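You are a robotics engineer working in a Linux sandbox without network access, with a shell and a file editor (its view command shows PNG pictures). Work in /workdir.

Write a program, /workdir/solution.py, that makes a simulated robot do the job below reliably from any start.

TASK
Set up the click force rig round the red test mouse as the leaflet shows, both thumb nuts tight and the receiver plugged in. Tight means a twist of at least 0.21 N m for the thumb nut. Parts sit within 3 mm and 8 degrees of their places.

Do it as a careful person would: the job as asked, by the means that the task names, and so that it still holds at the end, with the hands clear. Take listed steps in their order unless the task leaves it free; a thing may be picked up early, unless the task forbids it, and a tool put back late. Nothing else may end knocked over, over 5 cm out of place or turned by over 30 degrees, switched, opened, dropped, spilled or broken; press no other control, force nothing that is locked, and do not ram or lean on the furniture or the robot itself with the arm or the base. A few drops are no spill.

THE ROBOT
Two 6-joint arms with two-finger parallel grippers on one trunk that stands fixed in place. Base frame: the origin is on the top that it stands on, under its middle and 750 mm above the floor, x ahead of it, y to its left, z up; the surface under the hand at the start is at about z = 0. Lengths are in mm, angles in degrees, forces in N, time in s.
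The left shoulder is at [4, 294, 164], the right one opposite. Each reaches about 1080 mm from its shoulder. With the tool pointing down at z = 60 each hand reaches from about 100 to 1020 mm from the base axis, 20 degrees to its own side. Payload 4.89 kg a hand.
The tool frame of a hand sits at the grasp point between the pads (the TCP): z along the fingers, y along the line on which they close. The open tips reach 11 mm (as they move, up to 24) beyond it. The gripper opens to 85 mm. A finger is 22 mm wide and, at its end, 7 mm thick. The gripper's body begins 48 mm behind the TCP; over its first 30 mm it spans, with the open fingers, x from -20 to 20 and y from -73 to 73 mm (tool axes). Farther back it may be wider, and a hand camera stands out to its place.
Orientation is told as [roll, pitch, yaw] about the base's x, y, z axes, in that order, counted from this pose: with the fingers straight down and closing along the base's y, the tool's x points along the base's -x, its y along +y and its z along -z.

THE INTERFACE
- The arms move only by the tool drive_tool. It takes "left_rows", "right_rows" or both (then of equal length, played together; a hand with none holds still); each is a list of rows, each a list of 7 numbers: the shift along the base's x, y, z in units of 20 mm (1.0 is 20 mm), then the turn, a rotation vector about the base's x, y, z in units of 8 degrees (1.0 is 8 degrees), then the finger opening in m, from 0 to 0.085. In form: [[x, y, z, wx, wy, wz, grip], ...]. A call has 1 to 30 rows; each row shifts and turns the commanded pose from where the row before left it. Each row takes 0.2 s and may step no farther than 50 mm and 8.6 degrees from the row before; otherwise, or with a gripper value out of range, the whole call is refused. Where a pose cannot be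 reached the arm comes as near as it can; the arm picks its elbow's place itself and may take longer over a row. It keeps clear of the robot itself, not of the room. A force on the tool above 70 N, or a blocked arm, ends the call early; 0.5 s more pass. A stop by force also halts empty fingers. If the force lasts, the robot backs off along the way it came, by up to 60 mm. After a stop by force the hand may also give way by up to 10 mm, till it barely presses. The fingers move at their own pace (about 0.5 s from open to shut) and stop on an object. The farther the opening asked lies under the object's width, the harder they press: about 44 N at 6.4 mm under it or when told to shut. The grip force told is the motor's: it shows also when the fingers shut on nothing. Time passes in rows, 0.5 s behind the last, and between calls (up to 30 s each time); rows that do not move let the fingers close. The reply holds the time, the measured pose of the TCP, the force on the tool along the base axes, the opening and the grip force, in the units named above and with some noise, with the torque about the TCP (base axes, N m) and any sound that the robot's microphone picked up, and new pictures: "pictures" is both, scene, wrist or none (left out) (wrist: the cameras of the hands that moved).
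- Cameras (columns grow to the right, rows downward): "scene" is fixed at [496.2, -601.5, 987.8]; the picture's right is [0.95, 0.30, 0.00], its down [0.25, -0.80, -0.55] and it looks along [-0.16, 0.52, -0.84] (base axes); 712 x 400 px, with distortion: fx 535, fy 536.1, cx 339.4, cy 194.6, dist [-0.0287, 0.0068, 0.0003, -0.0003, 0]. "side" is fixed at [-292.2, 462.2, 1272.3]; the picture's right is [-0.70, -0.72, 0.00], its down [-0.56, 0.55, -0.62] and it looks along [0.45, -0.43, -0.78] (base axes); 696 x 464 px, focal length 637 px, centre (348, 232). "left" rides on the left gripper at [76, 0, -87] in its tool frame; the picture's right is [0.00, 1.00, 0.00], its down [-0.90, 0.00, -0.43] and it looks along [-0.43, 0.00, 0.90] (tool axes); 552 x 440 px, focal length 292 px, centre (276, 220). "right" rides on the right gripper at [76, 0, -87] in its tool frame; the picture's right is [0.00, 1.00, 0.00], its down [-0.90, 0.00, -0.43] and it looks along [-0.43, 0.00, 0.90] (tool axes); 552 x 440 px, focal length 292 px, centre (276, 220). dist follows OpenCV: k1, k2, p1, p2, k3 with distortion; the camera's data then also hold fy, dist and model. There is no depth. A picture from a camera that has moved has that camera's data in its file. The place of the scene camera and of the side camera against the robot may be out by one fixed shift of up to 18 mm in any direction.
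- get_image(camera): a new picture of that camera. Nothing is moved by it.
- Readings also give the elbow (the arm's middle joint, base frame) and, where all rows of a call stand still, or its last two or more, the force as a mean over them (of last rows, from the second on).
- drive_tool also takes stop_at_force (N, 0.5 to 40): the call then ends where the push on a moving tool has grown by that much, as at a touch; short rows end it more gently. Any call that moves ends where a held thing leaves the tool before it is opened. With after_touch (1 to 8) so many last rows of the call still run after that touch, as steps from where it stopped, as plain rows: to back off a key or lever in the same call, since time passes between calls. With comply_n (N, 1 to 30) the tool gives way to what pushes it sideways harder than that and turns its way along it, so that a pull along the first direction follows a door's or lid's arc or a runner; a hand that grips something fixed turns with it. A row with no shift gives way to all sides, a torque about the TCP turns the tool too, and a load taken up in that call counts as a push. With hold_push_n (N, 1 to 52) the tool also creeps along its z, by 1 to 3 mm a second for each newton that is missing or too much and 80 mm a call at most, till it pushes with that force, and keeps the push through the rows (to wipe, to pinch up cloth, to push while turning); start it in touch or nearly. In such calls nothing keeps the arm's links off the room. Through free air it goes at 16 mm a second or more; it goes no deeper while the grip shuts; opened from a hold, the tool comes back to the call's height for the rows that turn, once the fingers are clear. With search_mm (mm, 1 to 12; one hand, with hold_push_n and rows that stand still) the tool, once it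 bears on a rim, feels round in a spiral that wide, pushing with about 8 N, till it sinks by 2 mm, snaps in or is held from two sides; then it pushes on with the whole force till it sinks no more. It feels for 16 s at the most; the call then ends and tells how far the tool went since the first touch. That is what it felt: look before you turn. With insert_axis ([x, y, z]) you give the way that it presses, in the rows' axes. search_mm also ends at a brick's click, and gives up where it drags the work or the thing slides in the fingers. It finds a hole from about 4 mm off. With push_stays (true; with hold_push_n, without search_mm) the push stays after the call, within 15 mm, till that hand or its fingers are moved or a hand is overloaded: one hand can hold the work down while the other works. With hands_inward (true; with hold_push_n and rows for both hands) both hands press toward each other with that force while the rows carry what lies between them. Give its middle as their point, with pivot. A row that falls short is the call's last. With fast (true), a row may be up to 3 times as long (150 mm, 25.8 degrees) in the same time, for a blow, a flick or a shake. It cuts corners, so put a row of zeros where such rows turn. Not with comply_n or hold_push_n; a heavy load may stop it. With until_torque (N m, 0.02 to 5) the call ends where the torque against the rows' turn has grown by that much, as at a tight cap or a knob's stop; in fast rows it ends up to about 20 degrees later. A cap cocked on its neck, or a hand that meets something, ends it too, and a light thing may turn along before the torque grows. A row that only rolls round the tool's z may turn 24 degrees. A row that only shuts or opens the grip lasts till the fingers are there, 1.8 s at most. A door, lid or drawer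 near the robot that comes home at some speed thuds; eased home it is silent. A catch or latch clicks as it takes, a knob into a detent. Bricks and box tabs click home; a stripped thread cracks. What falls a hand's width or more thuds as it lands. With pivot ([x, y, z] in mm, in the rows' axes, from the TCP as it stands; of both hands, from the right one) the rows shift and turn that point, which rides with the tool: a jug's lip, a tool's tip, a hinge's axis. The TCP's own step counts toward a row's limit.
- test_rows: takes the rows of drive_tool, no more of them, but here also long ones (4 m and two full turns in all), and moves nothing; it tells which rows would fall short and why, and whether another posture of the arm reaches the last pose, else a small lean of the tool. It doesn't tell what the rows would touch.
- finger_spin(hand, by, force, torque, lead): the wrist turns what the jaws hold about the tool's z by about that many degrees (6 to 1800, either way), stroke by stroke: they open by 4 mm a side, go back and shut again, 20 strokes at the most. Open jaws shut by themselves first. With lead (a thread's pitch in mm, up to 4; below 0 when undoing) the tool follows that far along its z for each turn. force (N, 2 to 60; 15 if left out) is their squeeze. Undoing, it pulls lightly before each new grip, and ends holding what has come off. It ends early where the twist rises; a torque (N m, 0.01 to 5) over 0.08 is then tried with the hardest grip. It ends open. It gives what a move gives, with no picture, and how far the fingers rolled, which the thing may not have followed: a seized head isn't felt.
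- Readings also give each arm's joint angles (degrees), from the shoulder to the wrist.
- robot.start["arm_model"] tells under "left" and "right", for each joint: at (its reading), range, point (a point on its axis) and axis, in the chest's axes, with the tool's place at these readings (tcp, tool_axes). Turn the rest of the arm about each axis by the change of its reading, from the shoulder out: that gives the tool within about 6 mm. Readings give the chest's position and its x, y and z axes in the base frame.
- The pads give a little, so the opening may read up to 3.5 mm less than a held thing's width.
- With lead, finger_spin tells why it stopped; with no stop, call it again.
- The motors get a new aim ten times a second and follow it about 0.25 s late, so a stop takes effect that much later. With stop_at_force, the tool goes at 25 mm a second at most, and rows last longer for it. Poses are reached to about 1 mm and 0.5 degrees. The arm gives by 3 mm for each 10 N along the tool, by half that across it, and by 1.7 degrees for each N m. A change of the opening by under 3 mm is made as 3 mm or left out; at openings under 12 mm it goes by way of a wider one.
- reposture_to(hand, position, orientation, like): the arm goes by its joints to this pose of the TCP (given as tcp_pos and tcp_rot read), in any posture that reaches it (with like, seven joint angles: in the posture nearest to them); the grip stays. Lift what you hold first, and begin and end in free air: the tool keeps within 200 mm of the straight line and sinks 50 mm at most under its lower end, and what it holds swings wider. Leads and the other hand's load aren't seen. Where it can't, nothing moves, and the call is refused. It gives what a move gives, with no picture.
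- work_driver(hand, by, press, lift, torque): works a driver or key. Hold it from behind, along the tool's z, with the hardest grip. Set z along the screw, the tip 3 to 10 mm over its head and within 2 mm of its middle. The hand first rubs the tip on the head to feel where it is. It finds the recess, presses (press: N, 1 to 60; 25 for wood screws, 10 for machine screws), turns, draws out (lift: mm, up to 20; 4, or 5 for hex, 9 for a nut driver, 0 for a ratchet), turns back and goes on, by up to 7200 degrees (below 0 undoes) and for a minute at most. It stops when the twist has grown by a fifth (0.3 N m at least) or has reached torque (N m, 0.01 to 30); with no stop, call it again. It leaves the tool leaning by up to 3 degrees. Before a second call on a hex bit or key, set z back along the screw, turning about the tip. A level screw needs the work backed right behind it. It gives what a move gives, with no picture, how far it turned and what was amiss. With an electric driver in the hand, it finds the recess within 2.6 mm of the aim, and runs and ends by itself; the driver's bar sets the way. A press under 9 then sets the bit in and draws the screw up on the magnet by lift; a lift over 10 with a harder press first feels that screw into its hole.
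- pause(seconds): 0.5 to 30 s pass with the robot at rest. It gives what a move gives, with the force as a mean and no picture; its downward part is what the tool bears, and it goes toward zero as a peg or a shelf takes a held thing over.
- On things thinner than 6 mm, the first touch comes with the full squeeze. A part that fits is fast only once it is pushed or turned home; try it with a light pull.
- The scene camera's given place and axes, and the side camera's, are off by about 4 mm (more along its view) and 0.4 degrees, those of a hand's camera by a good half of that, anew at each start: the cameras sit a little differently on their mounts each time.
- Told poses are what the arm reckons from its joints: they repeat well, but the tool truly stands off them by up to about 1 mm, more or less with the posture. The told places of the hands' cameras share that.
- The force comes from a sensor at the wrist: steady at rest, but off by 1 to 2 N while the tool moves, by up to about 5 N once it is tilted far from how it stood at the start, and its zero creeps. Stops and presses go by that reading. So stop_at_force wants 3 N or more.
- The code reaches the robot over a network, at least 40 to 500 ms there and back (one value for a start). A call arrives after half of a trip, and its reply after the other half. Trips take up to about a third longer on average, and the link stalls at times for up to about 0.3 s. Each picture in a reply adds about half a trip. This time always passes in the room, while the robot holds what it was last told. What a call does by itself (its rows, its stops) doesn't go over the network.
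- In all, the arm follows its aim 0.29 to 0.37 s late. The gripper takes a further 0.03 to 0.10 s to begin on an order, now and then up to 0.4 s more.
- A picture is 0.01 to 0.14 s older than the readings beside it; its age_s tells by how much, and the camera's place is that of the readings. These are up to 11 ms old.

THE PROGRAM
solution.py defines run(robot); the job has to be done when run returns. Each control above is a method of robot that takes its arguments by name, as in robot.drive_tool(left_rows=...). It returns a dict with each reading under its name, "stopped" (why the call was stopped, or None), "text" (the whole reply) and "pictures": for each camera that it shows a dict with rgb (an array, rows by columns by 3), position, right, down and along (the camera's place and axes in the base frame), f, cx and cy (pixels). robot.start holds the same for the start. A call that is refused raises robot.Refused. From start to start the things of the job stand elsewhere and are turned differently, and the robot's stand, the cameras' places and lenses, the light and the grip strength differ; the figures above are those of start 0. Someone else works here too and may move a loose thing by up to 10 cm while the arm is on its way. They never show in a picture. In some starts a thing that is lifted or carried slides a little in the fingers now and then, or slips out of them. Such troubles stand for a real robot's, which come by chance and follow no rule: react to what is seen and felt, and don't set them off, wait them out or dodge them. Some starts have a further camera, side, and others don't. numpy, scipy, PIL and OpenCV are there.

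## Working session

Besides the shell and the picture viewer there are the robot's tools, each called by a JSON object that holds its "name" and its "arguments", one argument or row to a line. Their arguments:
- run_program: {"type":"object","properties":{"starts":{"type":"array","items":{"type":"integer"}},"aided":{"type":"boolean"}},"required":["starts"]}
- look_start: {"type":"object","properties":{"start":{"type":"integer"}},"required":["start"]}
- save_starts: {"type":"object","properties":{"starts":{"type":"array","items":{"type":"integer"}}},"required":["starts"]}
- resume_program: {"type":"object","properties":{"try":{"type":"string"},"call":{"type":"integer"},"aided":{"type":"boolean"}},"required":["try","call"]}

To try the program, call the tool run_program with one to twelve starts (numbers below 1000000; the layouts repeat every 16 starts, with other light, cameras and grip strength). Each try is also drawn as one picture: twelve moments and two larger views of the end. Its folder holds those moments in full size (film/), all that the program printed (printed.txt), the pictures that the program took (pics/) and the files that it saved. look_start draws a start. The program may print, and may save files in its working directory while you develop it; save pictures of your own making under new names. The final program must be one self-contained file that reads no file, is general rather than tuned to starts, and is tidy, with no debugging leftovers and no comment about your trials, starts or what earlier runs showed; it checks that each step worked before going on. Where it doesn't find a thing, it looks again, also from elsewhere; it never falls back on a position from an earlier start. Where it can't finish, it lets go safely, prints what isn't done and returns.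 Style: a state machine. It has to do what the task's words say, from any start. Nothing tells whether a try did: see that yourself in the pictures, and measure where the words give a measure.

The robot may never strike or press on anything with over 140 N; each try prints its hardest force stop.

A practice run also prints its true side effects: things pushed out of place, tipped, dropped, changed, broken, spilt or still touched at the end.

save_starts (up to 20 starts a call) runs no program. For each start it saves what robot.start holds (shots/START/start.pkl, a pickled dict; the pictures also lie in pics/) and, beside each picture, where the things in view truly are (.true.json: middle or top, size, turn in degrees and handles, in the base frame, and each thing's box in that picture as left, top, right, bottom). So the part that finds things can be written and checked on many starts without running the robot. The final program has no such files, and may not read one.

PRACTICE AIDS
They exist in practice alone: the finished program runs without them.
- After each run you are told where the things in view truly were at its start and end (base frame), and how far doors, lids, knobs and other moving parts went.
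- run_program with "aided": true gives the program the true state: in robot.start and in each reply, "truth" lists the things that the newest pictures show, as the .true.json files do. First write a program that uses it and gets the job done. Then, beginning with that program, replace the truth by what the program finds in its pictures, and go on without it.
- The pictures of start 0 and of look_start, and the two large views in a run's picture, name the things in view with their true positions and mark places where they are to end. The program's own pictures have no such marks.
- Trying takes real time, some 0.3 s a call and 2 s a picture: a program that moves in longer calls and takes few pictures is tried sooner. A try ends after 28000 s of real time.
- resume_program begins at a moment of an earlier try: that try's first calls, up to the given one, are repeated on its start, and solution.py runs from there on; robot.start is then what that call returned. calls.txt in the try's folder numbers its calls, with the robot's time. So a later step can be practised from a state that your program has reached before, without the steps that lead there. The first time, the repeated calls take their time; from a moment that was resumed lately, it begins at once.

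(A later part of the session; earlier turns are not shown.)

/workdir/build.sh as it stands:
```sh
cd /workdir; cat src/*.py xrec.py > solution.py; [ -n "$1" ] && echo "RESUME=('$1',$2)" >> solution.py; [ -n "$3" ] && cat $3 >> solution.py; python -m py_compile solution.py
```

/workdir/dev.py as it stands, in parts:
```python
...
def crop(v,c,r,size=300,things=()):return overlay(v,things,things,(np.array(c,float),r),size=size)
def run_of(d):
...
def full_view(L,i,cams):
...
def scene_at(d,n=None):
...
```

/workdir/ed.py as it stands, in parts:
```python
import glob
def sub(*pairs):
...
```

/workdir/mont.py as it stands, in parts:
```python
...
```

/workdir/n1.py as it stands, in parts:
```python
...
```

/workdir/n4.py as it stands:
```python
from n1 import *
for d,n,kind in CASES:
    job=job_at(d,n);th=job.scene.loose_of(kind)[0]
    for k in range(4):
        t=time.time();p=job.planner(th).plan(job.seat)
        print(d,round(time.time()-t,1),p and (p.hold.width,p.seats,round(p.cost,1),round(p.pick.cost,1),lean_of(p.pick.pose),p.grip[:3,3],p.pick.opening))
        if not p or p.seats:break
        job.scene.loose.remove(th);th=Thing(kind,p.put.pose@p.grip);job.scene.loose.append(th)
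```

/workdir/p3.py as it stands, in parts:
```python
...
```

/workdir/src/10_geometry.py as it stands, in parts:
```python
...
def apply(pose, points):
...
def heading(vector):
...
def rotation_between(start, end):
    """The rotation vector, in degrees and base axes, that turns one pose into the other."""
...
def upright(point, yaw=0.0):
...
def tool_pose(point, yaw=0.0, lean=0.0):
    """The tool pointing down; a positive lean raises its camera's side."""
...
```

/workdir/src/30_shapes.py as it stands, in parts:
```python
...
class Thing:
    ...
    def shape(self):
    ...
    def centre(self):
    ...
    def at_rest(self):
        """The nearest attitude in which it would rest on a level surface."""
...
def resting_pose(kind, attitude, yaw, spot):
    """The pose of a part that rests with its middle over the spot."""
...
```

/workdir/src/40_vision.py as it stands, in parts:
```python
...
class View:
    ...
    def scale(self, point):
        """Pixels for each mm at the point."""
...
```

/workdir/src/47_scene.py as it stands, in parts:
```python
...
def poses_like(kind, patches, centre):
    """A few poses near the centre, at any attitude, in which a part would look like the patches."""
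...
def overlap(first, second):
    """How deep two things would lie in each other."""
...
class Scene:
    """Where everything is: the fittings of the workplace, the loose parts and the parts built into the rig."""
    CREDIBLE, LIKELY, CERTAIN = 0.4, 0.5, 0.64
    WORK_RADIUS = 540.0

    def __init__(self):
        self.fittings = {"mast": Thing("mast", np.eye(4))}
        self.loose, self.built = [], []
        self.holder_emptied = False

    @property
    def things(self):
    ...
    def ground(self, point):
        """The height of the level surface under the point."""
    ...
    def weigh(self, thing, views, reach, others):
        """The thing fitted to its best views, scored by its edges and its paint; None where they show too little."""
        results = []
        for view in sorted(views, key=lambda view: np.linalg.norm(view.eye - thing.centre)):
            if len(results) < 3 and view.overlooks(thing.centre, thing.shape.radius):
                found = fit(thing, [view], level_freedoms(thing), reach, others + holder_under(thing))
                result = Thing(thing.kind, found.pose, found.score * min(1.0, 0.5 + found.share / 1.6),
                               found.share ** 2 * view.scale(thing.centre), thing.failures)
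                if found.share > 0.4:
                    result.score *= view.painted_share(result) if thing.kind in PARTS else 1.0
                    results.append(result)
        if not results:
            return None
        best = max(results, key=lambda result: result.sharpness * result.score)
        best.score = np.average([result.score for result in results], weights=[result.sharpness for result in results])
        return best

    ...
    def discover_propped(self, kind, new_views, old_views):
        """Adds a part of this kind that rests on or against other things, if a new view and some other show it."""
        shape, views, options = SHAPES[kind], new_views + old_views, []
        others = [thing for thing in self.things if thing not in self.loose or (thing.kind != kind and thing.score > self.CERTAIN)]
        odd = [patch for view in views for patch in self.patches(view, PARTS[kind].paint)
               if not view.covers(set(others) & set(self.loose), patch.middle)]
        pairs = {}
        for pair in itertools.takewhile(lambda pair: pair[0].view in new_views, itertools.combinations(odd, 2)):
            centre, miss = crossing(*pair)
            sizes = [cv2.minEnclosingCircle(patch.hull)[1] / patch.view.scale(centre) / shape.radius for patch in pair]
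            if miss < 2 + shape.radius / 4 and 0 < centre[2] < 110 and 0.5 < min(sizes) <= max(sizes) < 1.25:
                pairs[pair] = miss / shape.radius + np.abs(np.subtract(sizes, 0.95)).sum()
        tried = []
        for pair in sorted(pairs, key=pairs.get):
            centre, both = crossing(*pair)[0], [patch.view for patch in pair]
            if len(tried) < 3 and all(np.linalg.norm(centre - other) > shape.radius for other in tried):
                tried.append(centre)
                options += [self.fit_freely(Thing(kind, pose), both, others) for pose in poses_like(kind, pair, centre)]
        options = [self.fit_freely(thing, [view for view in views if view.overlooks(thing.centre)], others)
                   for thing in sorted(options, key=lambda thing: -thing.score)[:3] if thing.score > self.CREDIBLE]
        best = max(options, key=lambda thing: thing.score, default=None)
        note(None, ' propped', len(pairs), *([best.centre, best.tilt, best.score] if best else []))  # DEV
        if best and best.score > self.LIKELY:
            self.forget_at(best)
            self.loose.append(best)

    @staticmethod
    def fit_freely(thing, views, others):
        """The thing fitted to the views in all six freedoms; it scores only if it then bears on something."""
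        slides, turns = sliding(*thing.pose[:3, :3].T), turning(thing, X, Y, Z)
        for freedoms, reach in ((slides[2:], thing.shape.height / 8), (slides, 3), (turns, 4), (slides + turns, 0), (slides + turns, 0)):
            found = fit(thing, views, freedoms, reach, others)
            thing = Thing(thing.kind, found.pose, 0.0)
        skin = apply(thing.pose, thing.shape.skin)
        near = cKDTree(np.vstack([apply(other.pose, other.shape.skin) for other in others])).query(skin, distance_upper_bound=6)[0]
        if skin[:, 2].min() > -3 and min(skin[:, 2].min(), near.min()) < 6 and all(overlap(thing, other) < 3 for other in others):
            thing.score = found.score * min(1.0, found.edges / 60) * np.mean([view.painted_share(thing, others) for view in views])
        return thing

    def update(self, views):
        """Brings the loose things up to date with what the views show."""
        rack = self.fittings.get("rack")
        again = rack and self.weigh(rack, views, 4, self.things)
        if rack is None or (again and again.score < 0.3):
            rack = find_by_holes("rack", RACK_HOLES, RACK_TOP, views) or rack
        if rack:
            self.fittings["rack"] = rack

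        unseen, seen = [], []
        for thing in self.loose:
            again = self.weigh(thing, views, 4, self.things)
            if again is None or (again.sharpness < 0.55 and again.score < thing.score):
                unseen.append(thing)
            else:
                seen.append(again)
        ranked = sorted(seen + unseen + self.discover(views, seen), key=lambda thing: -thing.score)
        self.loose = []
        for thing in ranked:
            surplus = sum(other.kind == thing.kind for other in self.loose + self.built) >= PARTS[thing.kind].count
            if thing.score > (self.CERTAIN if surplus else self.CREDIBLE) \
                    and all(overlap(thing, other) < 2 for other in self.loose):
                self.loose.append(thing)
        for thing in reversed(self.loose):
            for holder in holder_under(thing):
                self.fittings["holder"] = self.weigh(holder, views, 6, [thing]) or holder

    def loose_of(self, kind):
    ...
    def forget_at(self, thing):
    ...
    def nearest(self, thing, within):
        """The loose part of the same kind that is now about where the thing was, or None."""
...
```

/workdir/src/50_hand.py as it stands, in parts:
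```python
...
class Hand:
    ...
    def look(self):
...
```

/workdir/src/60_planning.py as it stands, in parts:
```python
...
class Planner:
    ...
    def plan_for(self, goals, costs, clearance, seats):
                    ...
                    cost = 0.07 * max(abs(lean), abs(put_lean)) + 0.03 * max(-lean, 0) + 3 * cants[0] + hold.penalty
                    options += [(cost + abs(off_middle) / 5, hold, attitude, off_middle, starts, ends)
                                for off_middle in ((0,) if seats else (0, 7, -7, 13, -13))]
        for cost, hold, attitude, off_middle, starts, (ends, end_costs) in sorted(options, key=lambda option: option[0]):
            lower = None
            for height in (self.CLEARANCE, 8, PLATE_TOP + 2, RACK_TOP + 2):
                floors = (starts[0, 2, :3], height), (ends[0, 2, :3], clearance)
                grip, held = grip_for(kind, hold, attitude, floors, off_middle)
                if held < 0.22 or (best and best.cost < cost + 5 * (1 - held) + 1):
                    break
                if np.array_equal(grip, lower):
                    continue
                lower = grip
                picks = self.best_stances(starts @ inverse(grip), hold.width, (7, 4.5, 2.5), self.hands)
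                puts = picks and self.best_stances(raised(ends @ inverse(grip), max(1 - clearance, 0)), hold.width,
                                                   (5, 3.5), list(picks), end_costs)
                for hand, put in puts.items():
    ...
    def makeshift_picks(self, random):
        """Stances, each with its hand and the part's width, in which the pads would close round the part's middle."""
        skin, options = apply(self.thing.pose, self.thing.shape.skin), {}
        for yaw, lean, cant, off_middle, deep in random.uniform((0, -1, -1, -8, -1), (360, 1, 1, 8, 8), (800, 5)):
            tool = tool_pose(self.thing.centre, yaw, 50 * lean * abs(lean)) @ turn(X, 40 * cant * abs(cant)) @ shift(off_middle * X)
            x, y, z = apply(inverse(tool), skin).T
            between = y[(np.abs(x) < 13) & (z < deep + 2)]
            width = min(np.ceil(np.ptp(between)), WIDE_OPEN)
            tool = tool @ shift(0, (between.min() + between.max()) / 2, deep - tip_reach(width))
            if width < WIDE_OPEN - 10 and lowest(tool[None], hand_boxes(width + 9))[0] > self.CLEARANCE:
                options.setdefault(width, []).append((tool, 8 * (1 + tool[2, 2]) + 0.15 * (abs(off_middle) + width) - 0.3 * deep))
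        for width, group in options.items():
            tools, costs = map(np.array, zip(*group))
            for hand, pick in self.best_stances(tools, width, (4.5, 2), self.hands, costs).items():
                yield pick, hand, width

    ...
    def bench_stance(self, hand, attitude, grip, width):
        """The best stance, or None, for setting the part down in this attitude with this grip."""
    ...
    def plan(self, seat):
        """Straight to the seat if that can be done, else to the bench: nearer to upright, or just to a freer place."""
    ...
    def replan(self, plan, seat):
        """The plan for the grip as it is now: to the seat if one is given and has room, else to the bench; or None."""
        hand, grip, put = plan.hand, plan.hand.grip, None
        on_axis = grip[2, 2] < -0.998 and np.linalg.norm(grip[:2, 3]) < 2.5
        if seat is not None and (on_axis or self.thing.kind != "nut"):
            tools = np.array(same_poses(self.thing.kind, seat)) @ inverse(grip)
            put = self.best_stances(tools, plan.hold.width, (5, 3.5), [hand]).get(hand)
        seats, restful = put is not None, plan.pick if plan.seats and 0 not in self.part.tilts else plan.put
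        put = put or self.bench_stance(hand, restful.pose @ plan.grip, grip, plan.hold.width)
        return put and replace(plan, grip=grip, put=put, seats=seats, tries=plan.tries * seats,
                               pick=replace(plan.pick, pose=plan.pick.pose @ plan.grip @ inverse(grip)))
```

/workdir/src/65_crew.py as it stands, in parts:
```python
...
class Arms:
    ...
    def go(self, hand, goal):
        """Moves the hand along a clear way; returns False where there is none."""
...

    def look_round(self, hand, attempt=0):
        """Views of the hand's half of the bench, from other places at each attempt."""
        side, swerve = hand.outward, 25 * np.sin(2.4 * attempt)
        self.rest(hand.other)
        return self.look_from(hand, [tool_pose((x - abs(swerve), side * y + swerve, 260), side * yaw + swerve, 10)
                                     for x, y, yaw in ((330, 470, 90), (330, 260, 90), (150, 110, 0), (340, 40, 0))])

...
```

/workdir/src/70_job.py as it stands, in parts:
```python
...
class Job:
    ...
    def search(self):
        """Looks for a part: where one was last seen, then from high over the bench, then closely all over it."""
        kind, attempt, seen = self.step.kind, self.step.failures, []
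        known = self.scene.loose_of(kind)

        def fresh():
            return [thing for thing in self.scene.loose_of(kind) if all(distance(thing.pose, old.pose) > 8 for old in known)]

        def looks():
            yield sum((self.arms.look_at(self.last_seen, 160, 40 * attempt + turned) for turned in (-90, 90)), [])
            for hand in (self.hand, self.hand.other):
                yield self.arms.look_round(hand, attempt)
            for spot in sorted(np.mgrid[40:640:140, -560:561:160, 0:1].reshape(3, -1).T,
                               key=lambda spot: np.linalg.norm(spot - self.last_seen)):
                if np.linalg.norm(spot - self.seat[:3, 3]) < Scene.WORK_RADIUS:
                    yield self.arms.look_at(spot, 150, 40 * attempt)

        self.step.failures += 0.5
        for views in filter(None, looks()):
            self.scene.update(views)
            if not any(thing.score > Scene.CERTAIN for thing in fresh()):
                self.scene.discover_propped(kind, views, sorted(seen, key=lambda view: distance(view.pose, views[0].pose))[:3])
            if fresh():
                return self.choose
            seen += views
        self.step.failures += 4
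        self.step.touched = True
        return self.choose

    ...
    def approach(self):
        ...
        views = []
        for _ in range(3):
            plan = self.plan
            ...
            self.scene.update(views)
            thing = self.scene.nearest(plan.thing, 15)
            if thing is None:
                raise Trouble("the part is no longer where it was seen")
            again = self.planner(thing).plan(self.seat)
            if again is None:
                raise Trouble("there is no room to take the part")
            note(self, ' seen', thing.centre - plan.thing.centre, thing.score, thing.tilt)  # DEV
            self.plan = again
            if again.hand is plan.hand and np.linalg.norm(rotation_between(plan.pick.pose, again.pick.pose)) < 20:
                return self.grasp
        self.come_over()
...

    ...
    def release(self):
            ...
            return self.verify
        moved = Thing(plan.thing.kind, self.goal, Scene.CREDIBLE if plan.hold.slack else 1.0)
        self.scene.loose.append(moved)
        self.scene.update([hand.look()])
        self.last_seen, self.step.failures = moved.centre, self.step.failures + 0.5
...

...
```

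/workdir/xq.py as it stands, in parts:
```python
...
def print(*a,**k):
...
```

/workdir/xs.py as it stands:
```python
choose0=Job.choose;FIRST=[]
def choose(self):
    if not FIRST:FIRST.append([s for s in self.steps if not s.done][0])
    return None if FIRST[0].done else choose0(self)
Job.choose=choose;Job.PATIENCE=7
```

```bash
cd /workdir; export OMP_NUM_THREADS=1; cat > e6.py <<'E'
from ed import *
sub('''    CREDIBLE, LIKELY, CERTAIN = 0.4, 0.5, 0.64
''','''    CREDIBLE, LIKELY, CERTAIN, EXACT = 0.4, 0.5, 0.64, 0.7  # scores of a fit
''','''        others = [thing for thing in self.things if thing not in self.loose or (thing.kind != kind and thing.score > self.CERTAIN)]
''','''        others = [thing for thing in self.things
                  if thing not in self.loose or thing.score > (self.EXACT if thing.kind == kind else self.CERTAIN)]
''','''        if best and best.score > self.LIKELY:
            self.forget_at(best)
            self.loose.append(best)
''','''        if best and best.score > max([self.LIKELY] + [rival.score + 0.05 for rival in self.loose if overlap(best, rival) > 2]):
            yaw, spot = heading((best.pose @ best.at_rest.T)[:3, 0]), (*best.centre[:2], self.ground(best.centre))
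            level = resting_pose(kind, best.at_rest, yaw, spot)
            if np.abs(apply(best.pose - level, shape.points)).max() < 2 + shape.radius / 20:
                best.pose = level
            self.forget_at(best)
            self.loose.append(best)
''','''            if not any(thing.score > Scene.CERTAIN for thing in fresh()):
''','''            if not any(thing.score > Scene.EXACT for thing in fresh()):
''','''            thing = self.scene.nearest(plan.thing, 15)
            if thing is None:
''','''            thing = self.scene.nearest(plan.thing, 15)
            in_doubt = thing and thing.score < Scene.EXACT and len(views) == 1
            if in_doubt:
                views += self.arms.look_across(self.hand, thing.centre)
                self.scene.update(views)
                self.scene.discover_propped(thing.kind, views, [])
                thing = self.scene.nearest(thing, 15)
            if thing is None:
''','''            if again.hand is plan.hand and np.linalg.norm(rotation_between(plan.pick.pose, again.pick.pose)) < 20:
''','''            turned = np.linalg.norm(rotation_between(plan.pick.pose, again.pick.pose))
            if again.hand is plan.hand and turned < 20 and not in_doubt:
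''','''    def look_round(self, hand, attempt=0):''','''    def look_across(self, hand, spot):
        """A close view of the spot from another side than the hand's present one, in a list; or an empty list."""
        for height, turned in itertools.product((85, 130), (80, -80, 50, -50, 120, -120)):
            if self.go(hand, upright(spot, heading(hand.aim[:3, 1]) - 90 + turned) @ tool_pose((20, 0, height))):
                return [hand.look()]
        return []

    def look_round(self, hand, attempt=0):''','''        moved = Thing(plan.thing.kind, self.goal, Scene.CREDIBLE if plan.hold.slack else 1.0)
        self.scene.loose.append(moved)
''','''        moved = Thing(plan.thing.kind, self.goal)
        if not plan.hold.slack:
            self.scene.loose.append(moved)
''','''(0, -1, -1, -8, -1), (360, 1, 1, 8, 8)''','''(0, -1, -1, -8, 1), (360, 1, 1, 8, 8)''')
E
python e6.py; sh build.sh "" "" xs.py
```

```text
(no output)
```

{"name": "resume_program", "arguments": {
  "try": "026_start34",
  "call": 142
}}

```text
start 34: the program ran to its end; ended at 513 s after 109 calls; force stops 0; side effects: none; picture: runs/032_start34/film.png
truly, at the start (base frame, mm): locating pin middle [49.0, 215.0, 14.0], turned -43.0 degrees; locating pin middle [398.0, 358.0, 14.0], turned -57.0 degrees; locating pin middle [98.0, 129.0, 14.0], turned -65.0 degrees; locating pin middle [323.0, 255.0, 14.0], turned 157.0 degrees; red test mouse middle [412.0, 187.0, 16.0], turned 2.0 degrees; guide bridge middle [506.0, -399.0, 6.0], turned 67.0 degrees; spacer middle [427.0, -1.0, 20.0], turned -135.0 degrees; guide bush middle [218.0, 107.0, 10.0], turned 19.0 degrees; plunger middle [157.0, 62.0, 8.0], turned -164.0 degrees; ring weight middle [320.0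, -201.0, 9.0], turned 108.0 degrees; spacer middle [307.0, 93.0, 20.0], turned -117.0 degrees; guide bush middle [235.0, 361.0, 10.0], turned -173.0 degrees; plunger middle [523.0, 277.0, 8.0], turned -66.0 degrees; ring weight middle [145.0, -9.0, 9.0], turned 11.0 degrees; red receiver middle [193.0, -165.0, 26.0], turned -74.0 degrees; thumb nut middle [184.0, -339.0, 8.0], turned -76.0 degrees
truly, at the end (base frame, mm): locating pin middle [263.0, -2.0, 19.0], turned -43.0 degrees; locating pin middle [351.0, -4.0, 19.0], turned -73.0 degrees; locating pin middle [351.0, -57.0, 19.0], turned -65.0 degrees; locating pin middle [262.0, -58.0, 19.0], turned 162.0 degrees; red test mouse middle [412.0, 187.0, 16.0], turned 2.0 degrees; guide bridge middle [506.0, -399.0, 6.0], turned 67.0 degrees; spacer middle [427.0, -1.0, 20.0], turned -135.0 degrees; guide bush middle [218.0, 107.0, 10.0], turned 19.0 degrees; plunger middle [157.0, 62.0, 8.0], turned -164.0 degrees; ring weight middle [320.0, -201.0, 9.0], turned 108.0 degrees; spacer middle [307.0, 93.0, 20.0], turned -117.0 degrees; guide bush middle [235.0, 361.0, 10.0], turned -173.0 degrees; plunger middle [523.0, 277.0, 8.0], turned -66.0 degrees; ring weight middle [145.0, -9.0, 9.0], turned 11.0 degrees; red receiver middle [193.0, -165.0, 26.0], turned -74.0 degrees; thumb nut middle [184.0, -339.0, 8.0], turned -76.0 degrees
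resume ('026_start34', 142)
locating pin 4: the fingers did not close on the part
locating pin 4: the fingers did not close on the part
locating pin 4: the fingers did not close on the part
locating pin 4: the fingers did not close on the part
Not done: receiver, mouse, spacer 1, spacer 2, bridge, thumb nut 1, thumb nut 2, bush 1, bush 2, plunger 1, plunger 2, weight 1, weight 2
109 calls real 202 cpu 76
```

{"name": "resume_program", "arguments": {
  "try": "026_start35",
  "call": 569
}}

```text
start 35: the program ran to its end; ended at 1439 s after 89 calls; force stops 0; side effects: none; picture: runs/033_start35/film.png
truly, at the start (base frame, mm): locating pin middle [441.0, 105.0, 14.0], turned -110.0 degrees; locating pin middle [423.0, 312.0, 14.0], turned 7.0 degrees; locating pin middle [141.0, 76.0, 14.0], turned -21.0 degrees; locating pin middle [131.0, 213.0, 14.0], turned 89.0 degrees; red test mouse middle [363.0, 68.0, 16.0], turned 82.0 degrees; guide bridge middle [424.0, -276.0, 6.0], turned -79.0 degrees; spacer middle [145.0, 167.0, 20.0], turned -1.0 degrees; guide bush middle [158.0, 249.0, 10.0], turned 37.0 degrees; plunger middle [70.0, 151.0, 8.0], turned 32.0 degrees; ring weight middle [254.0, -424.0, 9.0], turned 77.0 degrees; spacer middle [378.0, 158.0, 20.0], turned -152.0 degrees; guide bush middle [268.0, 337.0, 10.0], turned 81.0 degrees; plunger middle [167.0, -146.0, 8.0], turned -53.0 degrees; ring weight middle [362.0, -314.0, 9.0], turned -75.0 degrees; red receiver middle [278.0, -293.0, 26.0], turned -73.0 degrees; thumb nut middle [507.0, -312.0, 8.0], turned 109.0 degrees
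truly, at the end (base frame, mm): locating pin middle [352.0, -107.0, 19.0], turned -155.0 degrees; locating pin middle [352.0, -53.0, 19.0], turned -8.0 degrees; locating pin middle [262.0, -52.0, 19.0], turned -21.0 degrees; locating pin middle [263.0, -108.0, 19.0], turned 89.0 degrees; red test mouse middle [308.0, -80.0, 30.0], turned -90.0 degrees; guide bridge middle [335.0, -80.0, 60.0], turned -90.0 degrees; spacer middle [336.0, -2.0, 34.0], turned -23.0 degrees; guide bush middle [334.0, -66.0, 65.0], turned 37.0 degrees; plunger middle [70.0, 151.0, 8.0], turned 32.0 degrees; spacer middle [335.0, -158.0, 34.0], turned 36.0 degrees; guide bush middle [334.0, -94.0, 65.0], turned 36.0 degrees; plunger middle [167.0, -146.0, 8.0], turned -53.0 degrees; ring weight middle [362.0, -314.0, 9.0], turned -75.0 degrees; red receiver middle [272.0, -158.0, 38.0], turned -90.0 degrees; thumb nut middle [335.0, -2.0, 73.0], turned -106.0 degrees; thumb nut middle [335.0, -158.0, 73.0], turned 12.0 degrees
resume ('026_start35', 569)
Not done: plunger 1, plunger 2, weight 1, weight 2
89 calls real 208 cpu 38
```

{"name": "resume_program", "arguments": {
  "try": "026_start43",
  "call": 559
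}}

```text
start 43: the program ran to its end; ended at 1360 s after 45 calls; force stops 0; side effects: none; picture: runs/034_start43/film.png
truly, at the start (base frame, mm): locating pin middle [446.0, 403.0, 14.0], turned 94.0 degrees; locating pin middle [403.0, 300.0, 14.0], turned 141.0 degrees; locating pin middle [207.0, -196.0, 14.0], turned 140.0 degrees; locating pin middle [321.0, 198.0, 14.0], turned -47.0 degrees; red test mouse middle [129.0, 12.0, 16.0], turned -129.0 degrees; guide bridge middle [352.0, -187.0, 6.0], turned 174.0 degrees; spacer middle [321.0, 324.0, 20.0], turned 2.0 degrees; guide bush middle [217.0, 411.0, 10.0], turned 107.0 degrees; plunger middle [135.0, -125.0, 8.0], turned 73.0 degrees; ring weight middle [97.0, -69.0, 9.0], turned 174.0 degrees; spacer middle [264.0, 94.0, 20.0], turned -42.0 degrees; guide bush middle [101.0, 171.0, 10.0], turned 118.0 degrees; plunger middle [204.0, -95.0, 8.0], turned 143.0 degrees; ring weight middle [389.0, -319.0, 9.0], turned 67.0 degrees; red receiver middle [289.0, -258.0, 26.0], turned -74.0 degrees; thumb nut middle [355.0, -475.0, 8.0], turned -37.0 degrees
truly, at the end (base frame, mm): locating pin middle [263.0, -2.0, 19.0], turned 40.0 degrees; locating pin middle [352.0, -4.0, 19.0], turned 125.0 degrees; locating pin middle [262.0, -58.0, 19.0], turned 79.0 degrees; locating pin middle [352.0, -57.0, 19.0], turned -77.0 degrees; red test mouse middle [308.0, -30.0, 30.0], turned -90.0 degrees; guide bridge middle [334.0, -30.0, 60.0], turned -90.0 degrees; spacer middle [336.0, -108.0, 34.0], turned 9.0 degrees; guide bush middle [319.0, 193.0, 9.0], turned 152.0 degrees; plunger middle [135.0, -125.0, 8.0], turned 73.0 degrees; ring weight middle [97.0, -69.0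, 9.0], turned 174.0 degrees; spacer middle [335.0, 48.0, 34.0], turned -43.0 degrees; guide bush middle [335.0, -16.0, 65.0], turned -128.0 degrees; plunger middle [204.0, -95.0, 8.0], turned 143.0 degrees; ring weight middle [389.0, -319.0, 9.0], turned 67.0 degrees; red receiver middle [272.0, -108.0, 37.0], turned -90.0 degrees; thumb nut middle [335.0, -108.0, 73.0], turned -62.0 degrees
resume ('026_start43', 559)
bush 2: the part has slid in the fingers
Not done: bush 2, plunger 1, plunger 2, weight 1, weight 2
45 calls real 116 cpu 29
```

```bash
cd /workdir; for d in $(ls runs | tail -3); do echo == $d; grep -E "plan|shut|TROUBLE|search|down |propped.*\[|adjust" runs/$d/notes.txt | cut -c1-125; done
```

```text
== 032_start34
0  plan right [462.49  52.45   6.  ] [449.44  51.33  27.85] [  7.   -14.25  24.5 ] False 13.4 42.5
6  shut 19.9 28.5 [-0.02  1.15  1.65] [-0.74  0.92  1.98] 0.5
6 TROUBLE the fingers did not close on the part
10  plan right [463.39  57.55   6.  ] [450.29  57.73  27.85] [  7.   -14.25  24.5 ] False 10.95 42.5
17  shut 19.5 28.5 [-0.21 -0.32  1.55] [-1.45 -0.2   1.96] 1.3
17 TROUBLE the fingers did not close on the part
21  plan right [464.44  60.98   6.  ] [451.37  61.93  27.85] [  7.   -14.25  24.5 ] False 11.36 42.5
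27  shut 19.9 28.5 [0.15 0.08 1.95] [-0.42 -0.6   2.3 ] 1.2
27 TROUBLE the fingers did not close on the part
31  plan left [465.54  64.59   6.  ] [452.58  66.46  27.85] [  7.   -14.25  24.5 ] False 14.14 42.5
39  shut 19.9 28.5 [-0.22 -0.34  2.15] [-1.12 -0.03  2.47] 3.0
39 TROUBLE the fingers did not close on the part
43  plan right [465.73  67.54   6.  ] [453.04  70.82  27.85] [  7.   -14.25  24.5 ] False 16.29 42.5
50  shut 27.9 28.5 [-0.46  0.15 -0.25] [-0.45  0.12  0.08] 33.1
61  down [ 0.15 -0.24 -0.05] [ 1.2 -0.3  0.6]
64  plan right [ 390.02 -269.12    6.  ] [ 398.16 -255.12   25.76] [ 4.43  0.   36.02] False 7.04 26.0
71  shut 12.0 12 [ 0.75  0.43 -0.06] [-0.54  1.45 -1.57] 24.1
81  down [0.57 0.54 0.09] [-1.3  2.2 -0.7]
84  plan right [ 389.96 -269.47   14.25] [ 389.96 -269.47   36.  ] [ 0.  0. 36.] True 1.34 26.0
91  shut 12.0 12 [0.09 0.01 0.7 ] [0.03 0.13 0.17] 23.0
103  down False [ 0.09  0.24 -0.37] [ 1.2  0.5 -0.6]
== 033_start35
0  plan left [ 300.37 -141.37   24.  ] [ 295.98 -142.2    45.47] [ 2.6  -0.42 12.02] False 5.9 28.0
8  shut 17.3 19.0 [-0.47 -0.37  0.53] [-2.17 -1.2   1.01] 26.4
19  down [-0.19 -0.45  6.5 ] [-2.2 -1.2  1.4]
22  plan left [368.32 119.91  10.  ] [377.91 129.5   25.67] [ 4.37  0.   14.04] False 7.79 33.0
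29  shut 18.7 19 [ 0.63  0.9  -0.37] [-1.85 -2.04  2.88] 21.1
40  down [-0.25 -0.31 -1.73] [-2.6 -0.2  1.7]
43  plan left [411.22 259.97  13.5 ] [420.18 275.5   29.8 ] [ 5.46  0.   31.87] False 4.72 33.0
50  shut 17.6 19 [ 0.04 -0.48  0.7 ] [-1.39 -1.93  1.81] 19.5
61  down [0.07 0.57 0.99] [-2.2 -0.6  2.3]
64  plan left [370.75 120.11  10.  ] [370.75 120.11  37.  ] [ 0.  0. 37.] True 2.08 33.0
71  shut 18.7 19 [ 0.1   0.28 -0.3 ] [-2.51 -1.35  0.98] 21.4
83  down False [-0.08  0.27  0.63] [-2.6 -0.7  1.3]
== 034_start43
15  propped 50 [331.51 -51.54  79.49] 156.57 0.44
15 search
19  propped 9 [330.26 -50.11  79.81] 163.79 0.51
19  plan right [330.26 -50.11  79.81] [324.33 -59.51  94.69] [ 7.03  0.   13.1 ] False 5.22 33.0
24  propped 4 [329.09 -52.01  78.07] 174.19 0.47
24  plan right [329.6  -50.02  79.81] [326.17 -60.59  94.69] [ 7.03  0.   13.1 ] False 4.81 33.0
31  shut 19.5 19 [ 0.47 -0.96  1.41] [ 0.57 -4.11  1.09] 36.7
38 TROUBLE the part has slid in the fingers
```

```bash
cd /workdir; export OMP_NUM_THREADS=1; grep DROP runs/026_start43/notes.txt | tail -1; sed -n '/^31 /,$p' runs/034_start43/notes.txt; cat > n9.py <<'E'
from n1 import *
d='034_start43';L,C=run_of(d);sc=scene_at(d,19);th=sc.loose_of('bush')[0]
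vs=[full_view(L,i,C) for i in range(len(L)) if L[i][0]=='get_image']
ims=[crop(v,th.centre,28,200,[th] if k>5 else []) for k,v in enumerate(vs[:10])]
cv2.imwrite('v/n9.png',np.vstack([np.hstack(ims[:5]),np.hstack(ims[5:])]))
E
python n9.py | sed 's/np.float64//g;s/array//g'
```

```text
556  DROP carry bush [335. -45. 122.] 332,-48,71/23/43 335,-16,65/-128/0
31  shut 19.5 19 [ 0.47 -0.96  1.41] [ 0.57 -4.11  1.09] 36.7
32  grip [-0.12 -0.01  1.76] 0.35 75
33 carry
34 align
38  held moved [0.28 0.16 0.1  0.3 ] [-4.95  0.   -6.83] 33.14
38 TROUBLE the part has slid in the fingers
38 recover
40 give_up
43 finish
```

View /workdir/v/n9.png

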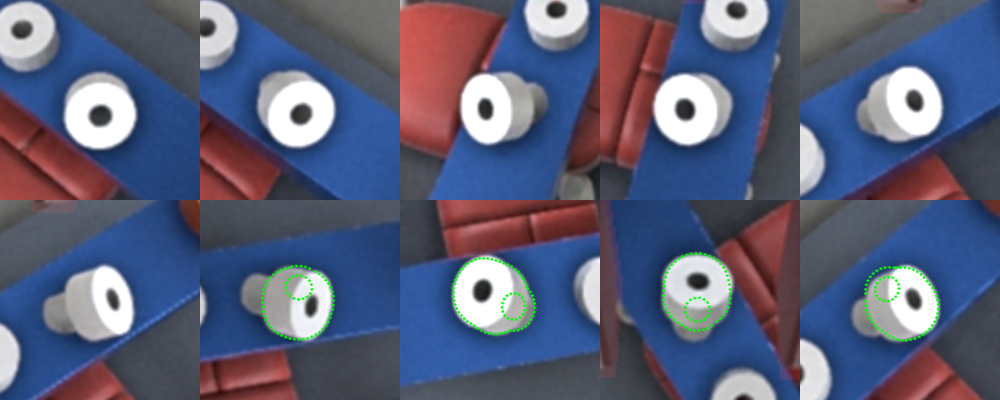

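```bash
cd /workdir; export OMP_NUM_THREADS=1; cat > e7.py <<'E'
from ed import *
sub(''' < 6 and all(overlap(thing, other) < 3 for other in others):''',''' < 6:''',
'''                if held < 0.22 or (best''','''                if held < (0.22 if np.ptp(hold.band) else 0.6) or (best''',
'''        put = put or self.bench_stance(hand, restful.pose @ plan.grip, grip, plan.hold.width)
''','''        put = put or self.bench_stance(hand, restful.pose @ plan.grip, grip, plan.hold.width)
        if put is None:
            plan = replace(plan, hold=replace(plan.hold, slack=plan.hold.width))
            put = self.bench_stance(hand, tool_pose((0, 0, 0)) @ grip, grip, plan.hold.width)
''','''        self.loose = []
        for thing in ranked:
''','''        self.loose, before = [], self.loose
        for thing in ranked:
            thing.failures = max([0] + [old.failures for old in before if np.linalg.norm(old.centre - thing.centre) < 10])
''','''                               found.share ** 2 * view.scale(thing.centre), thing.failures)''','''                               found.share ** 2 * view.scale(thing.centre))''')
E
python e7.py; cat > n9.py <<'E'
from n1 import *
import dev;dev.note=lambda j,*a:print(*a)
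d='034_start43';L,C=run_of(d);sc=scene_at(d,15)
vs=[full_view(L,i,C) for i in range(len(L)) if L[i][0]=='get_image']
sc.discover_propped('bush',vs[4:6],vs[:4]);sc=scene_at(d,15);sc.discover_propped('bush',vs[6:8],[])
E
python n9.py; python n4.py | grep start34| sed 's/np.float64//g;s/array//g';  (python p3.py 0 1 2 3 4 5 6 7 > /tmp/a.txt & python p3.py 8 9 10 11 12 13 14 15 > /tmp/b.txt; wait); cat /tmp/a.txt /tmp/b.txt
```

```text
 propped 50
 propped 9 [331.59 -48.51  71.43] 42.14187311725915 0.9180287256500947
026_start34 4.6 ((30.0), False, (7.9), (7.6), -3, ([-2.23, 13.89, 21.01]), (39.0))
026_start34 1.6 (12, False, (8.6), (1.1), 45, ([ 5.52,  0.  , 35.02]), (26.0))
026_start34 0.1 (12, True, (1.2), (0.1), 0, ([-0.,  0., 36.]), (26.0))
0 4 lunger 1(down) 0.4/0.2/2.2 l0 m7.0
1 6 bridge(drag) 1.0/0.5/11.7 l50 m7.0
2 9 mb nut 2(down) 0.9/0.3/4.3 l36 m7.0; lunger 1(down) 0.4/0.3/2.0 l0 m7.0
3 24 mouse(drag) 1.7/0.3/6.0 l0 m7.0; mouse(drag) 0.3/2.6/4.7 l0 m7.0; mouse 3.6/0.4/4.7 l0 m7.0
4 3 
5 5 lunger 2(down) 0.3/0.3/2.3 l0 m7.0
6 10 mb nut 1(down) 2.2/0.4/6.4 l45 m7.0; mb nut 2(down) 0.7/0.3/3.8 l30 m7.0; lunger 1(down) 0.8/0.3/2.4 l0 m7.0
7 5 mb nut 2(down) 0.7/0.3/4.2 l36 m7.0; lunger 2 3.9/0.5/11.4 l41 m4.5
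8 13 mb nut 1(down) 0.5/0.4/3.6 l30 m7.0; lunger 1(down) 1.8/0.4/7.8 l0 m7.0; lunger 2(down) 0.3/0.6/2.5 l0 m7.0
9 6 lunger 1(down) 0.4/0.4/2.1 l0 m7.0; lunger 2(down) 0.6/0.4/2.2 l0 m7.0
10 10 mb nut 2(down) 0.8/0.3/2.8 l15 m7.0; bush 2(down) 0.5/0.8/8.3 l50 m7.0; bush 2(down) 0.7/0.5/5.3 l50 m7.0; lunger 1(down) 0.5/0.3/2.1 l0 m7.0
11 9 bush 2(down) 1.9/0.5/9.3 l50 m7.0; bush 2(down) 0.4/0.5/5.2 l50 m7.0; lunger 2(down) 0.6/0.3/2.7 l0 m7.0
12 5 lunger 2(down) 1.0/0.4/3.1 l0 m7.0
13 6 lunger 2(down) 0.3/0.3/1.6 l0 m7.0
14 3 
15 5 lunger 1(down) 1.2/0.5/3.5 l15 m7.0
```

```bash
cd /workdir; export OMP_NUM_THREADS=1; python - <<'E'
from ed import *
sub('''            if len(tried) < 3 and all(np.linalg.norm(centre - other) > shape.radius for other in tried):''','''            if len(tried) < 5 and sum(np.linalg.norm(centre - other) < shape.radius for other in tried) < 2:''',
'''for pose in poses_like(kind, pair, centre)]
''','''for pose in poses_like(kind, pair, centre)]
                if any(thing.score > self.EXACT for thing in options):
                    break
''')
E
python n9.py; cat xq.py x11.py > /tmp/x.py; sh build.sh "" "" /tmp/x.py
```

```text
 propped 50 [330.19 -50.31  72.16] 64.29905597810206 0.327611877047541
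 propped 9 [331.59 -48.51  71.43] 42.14187311725915 0.9180287256500947
```

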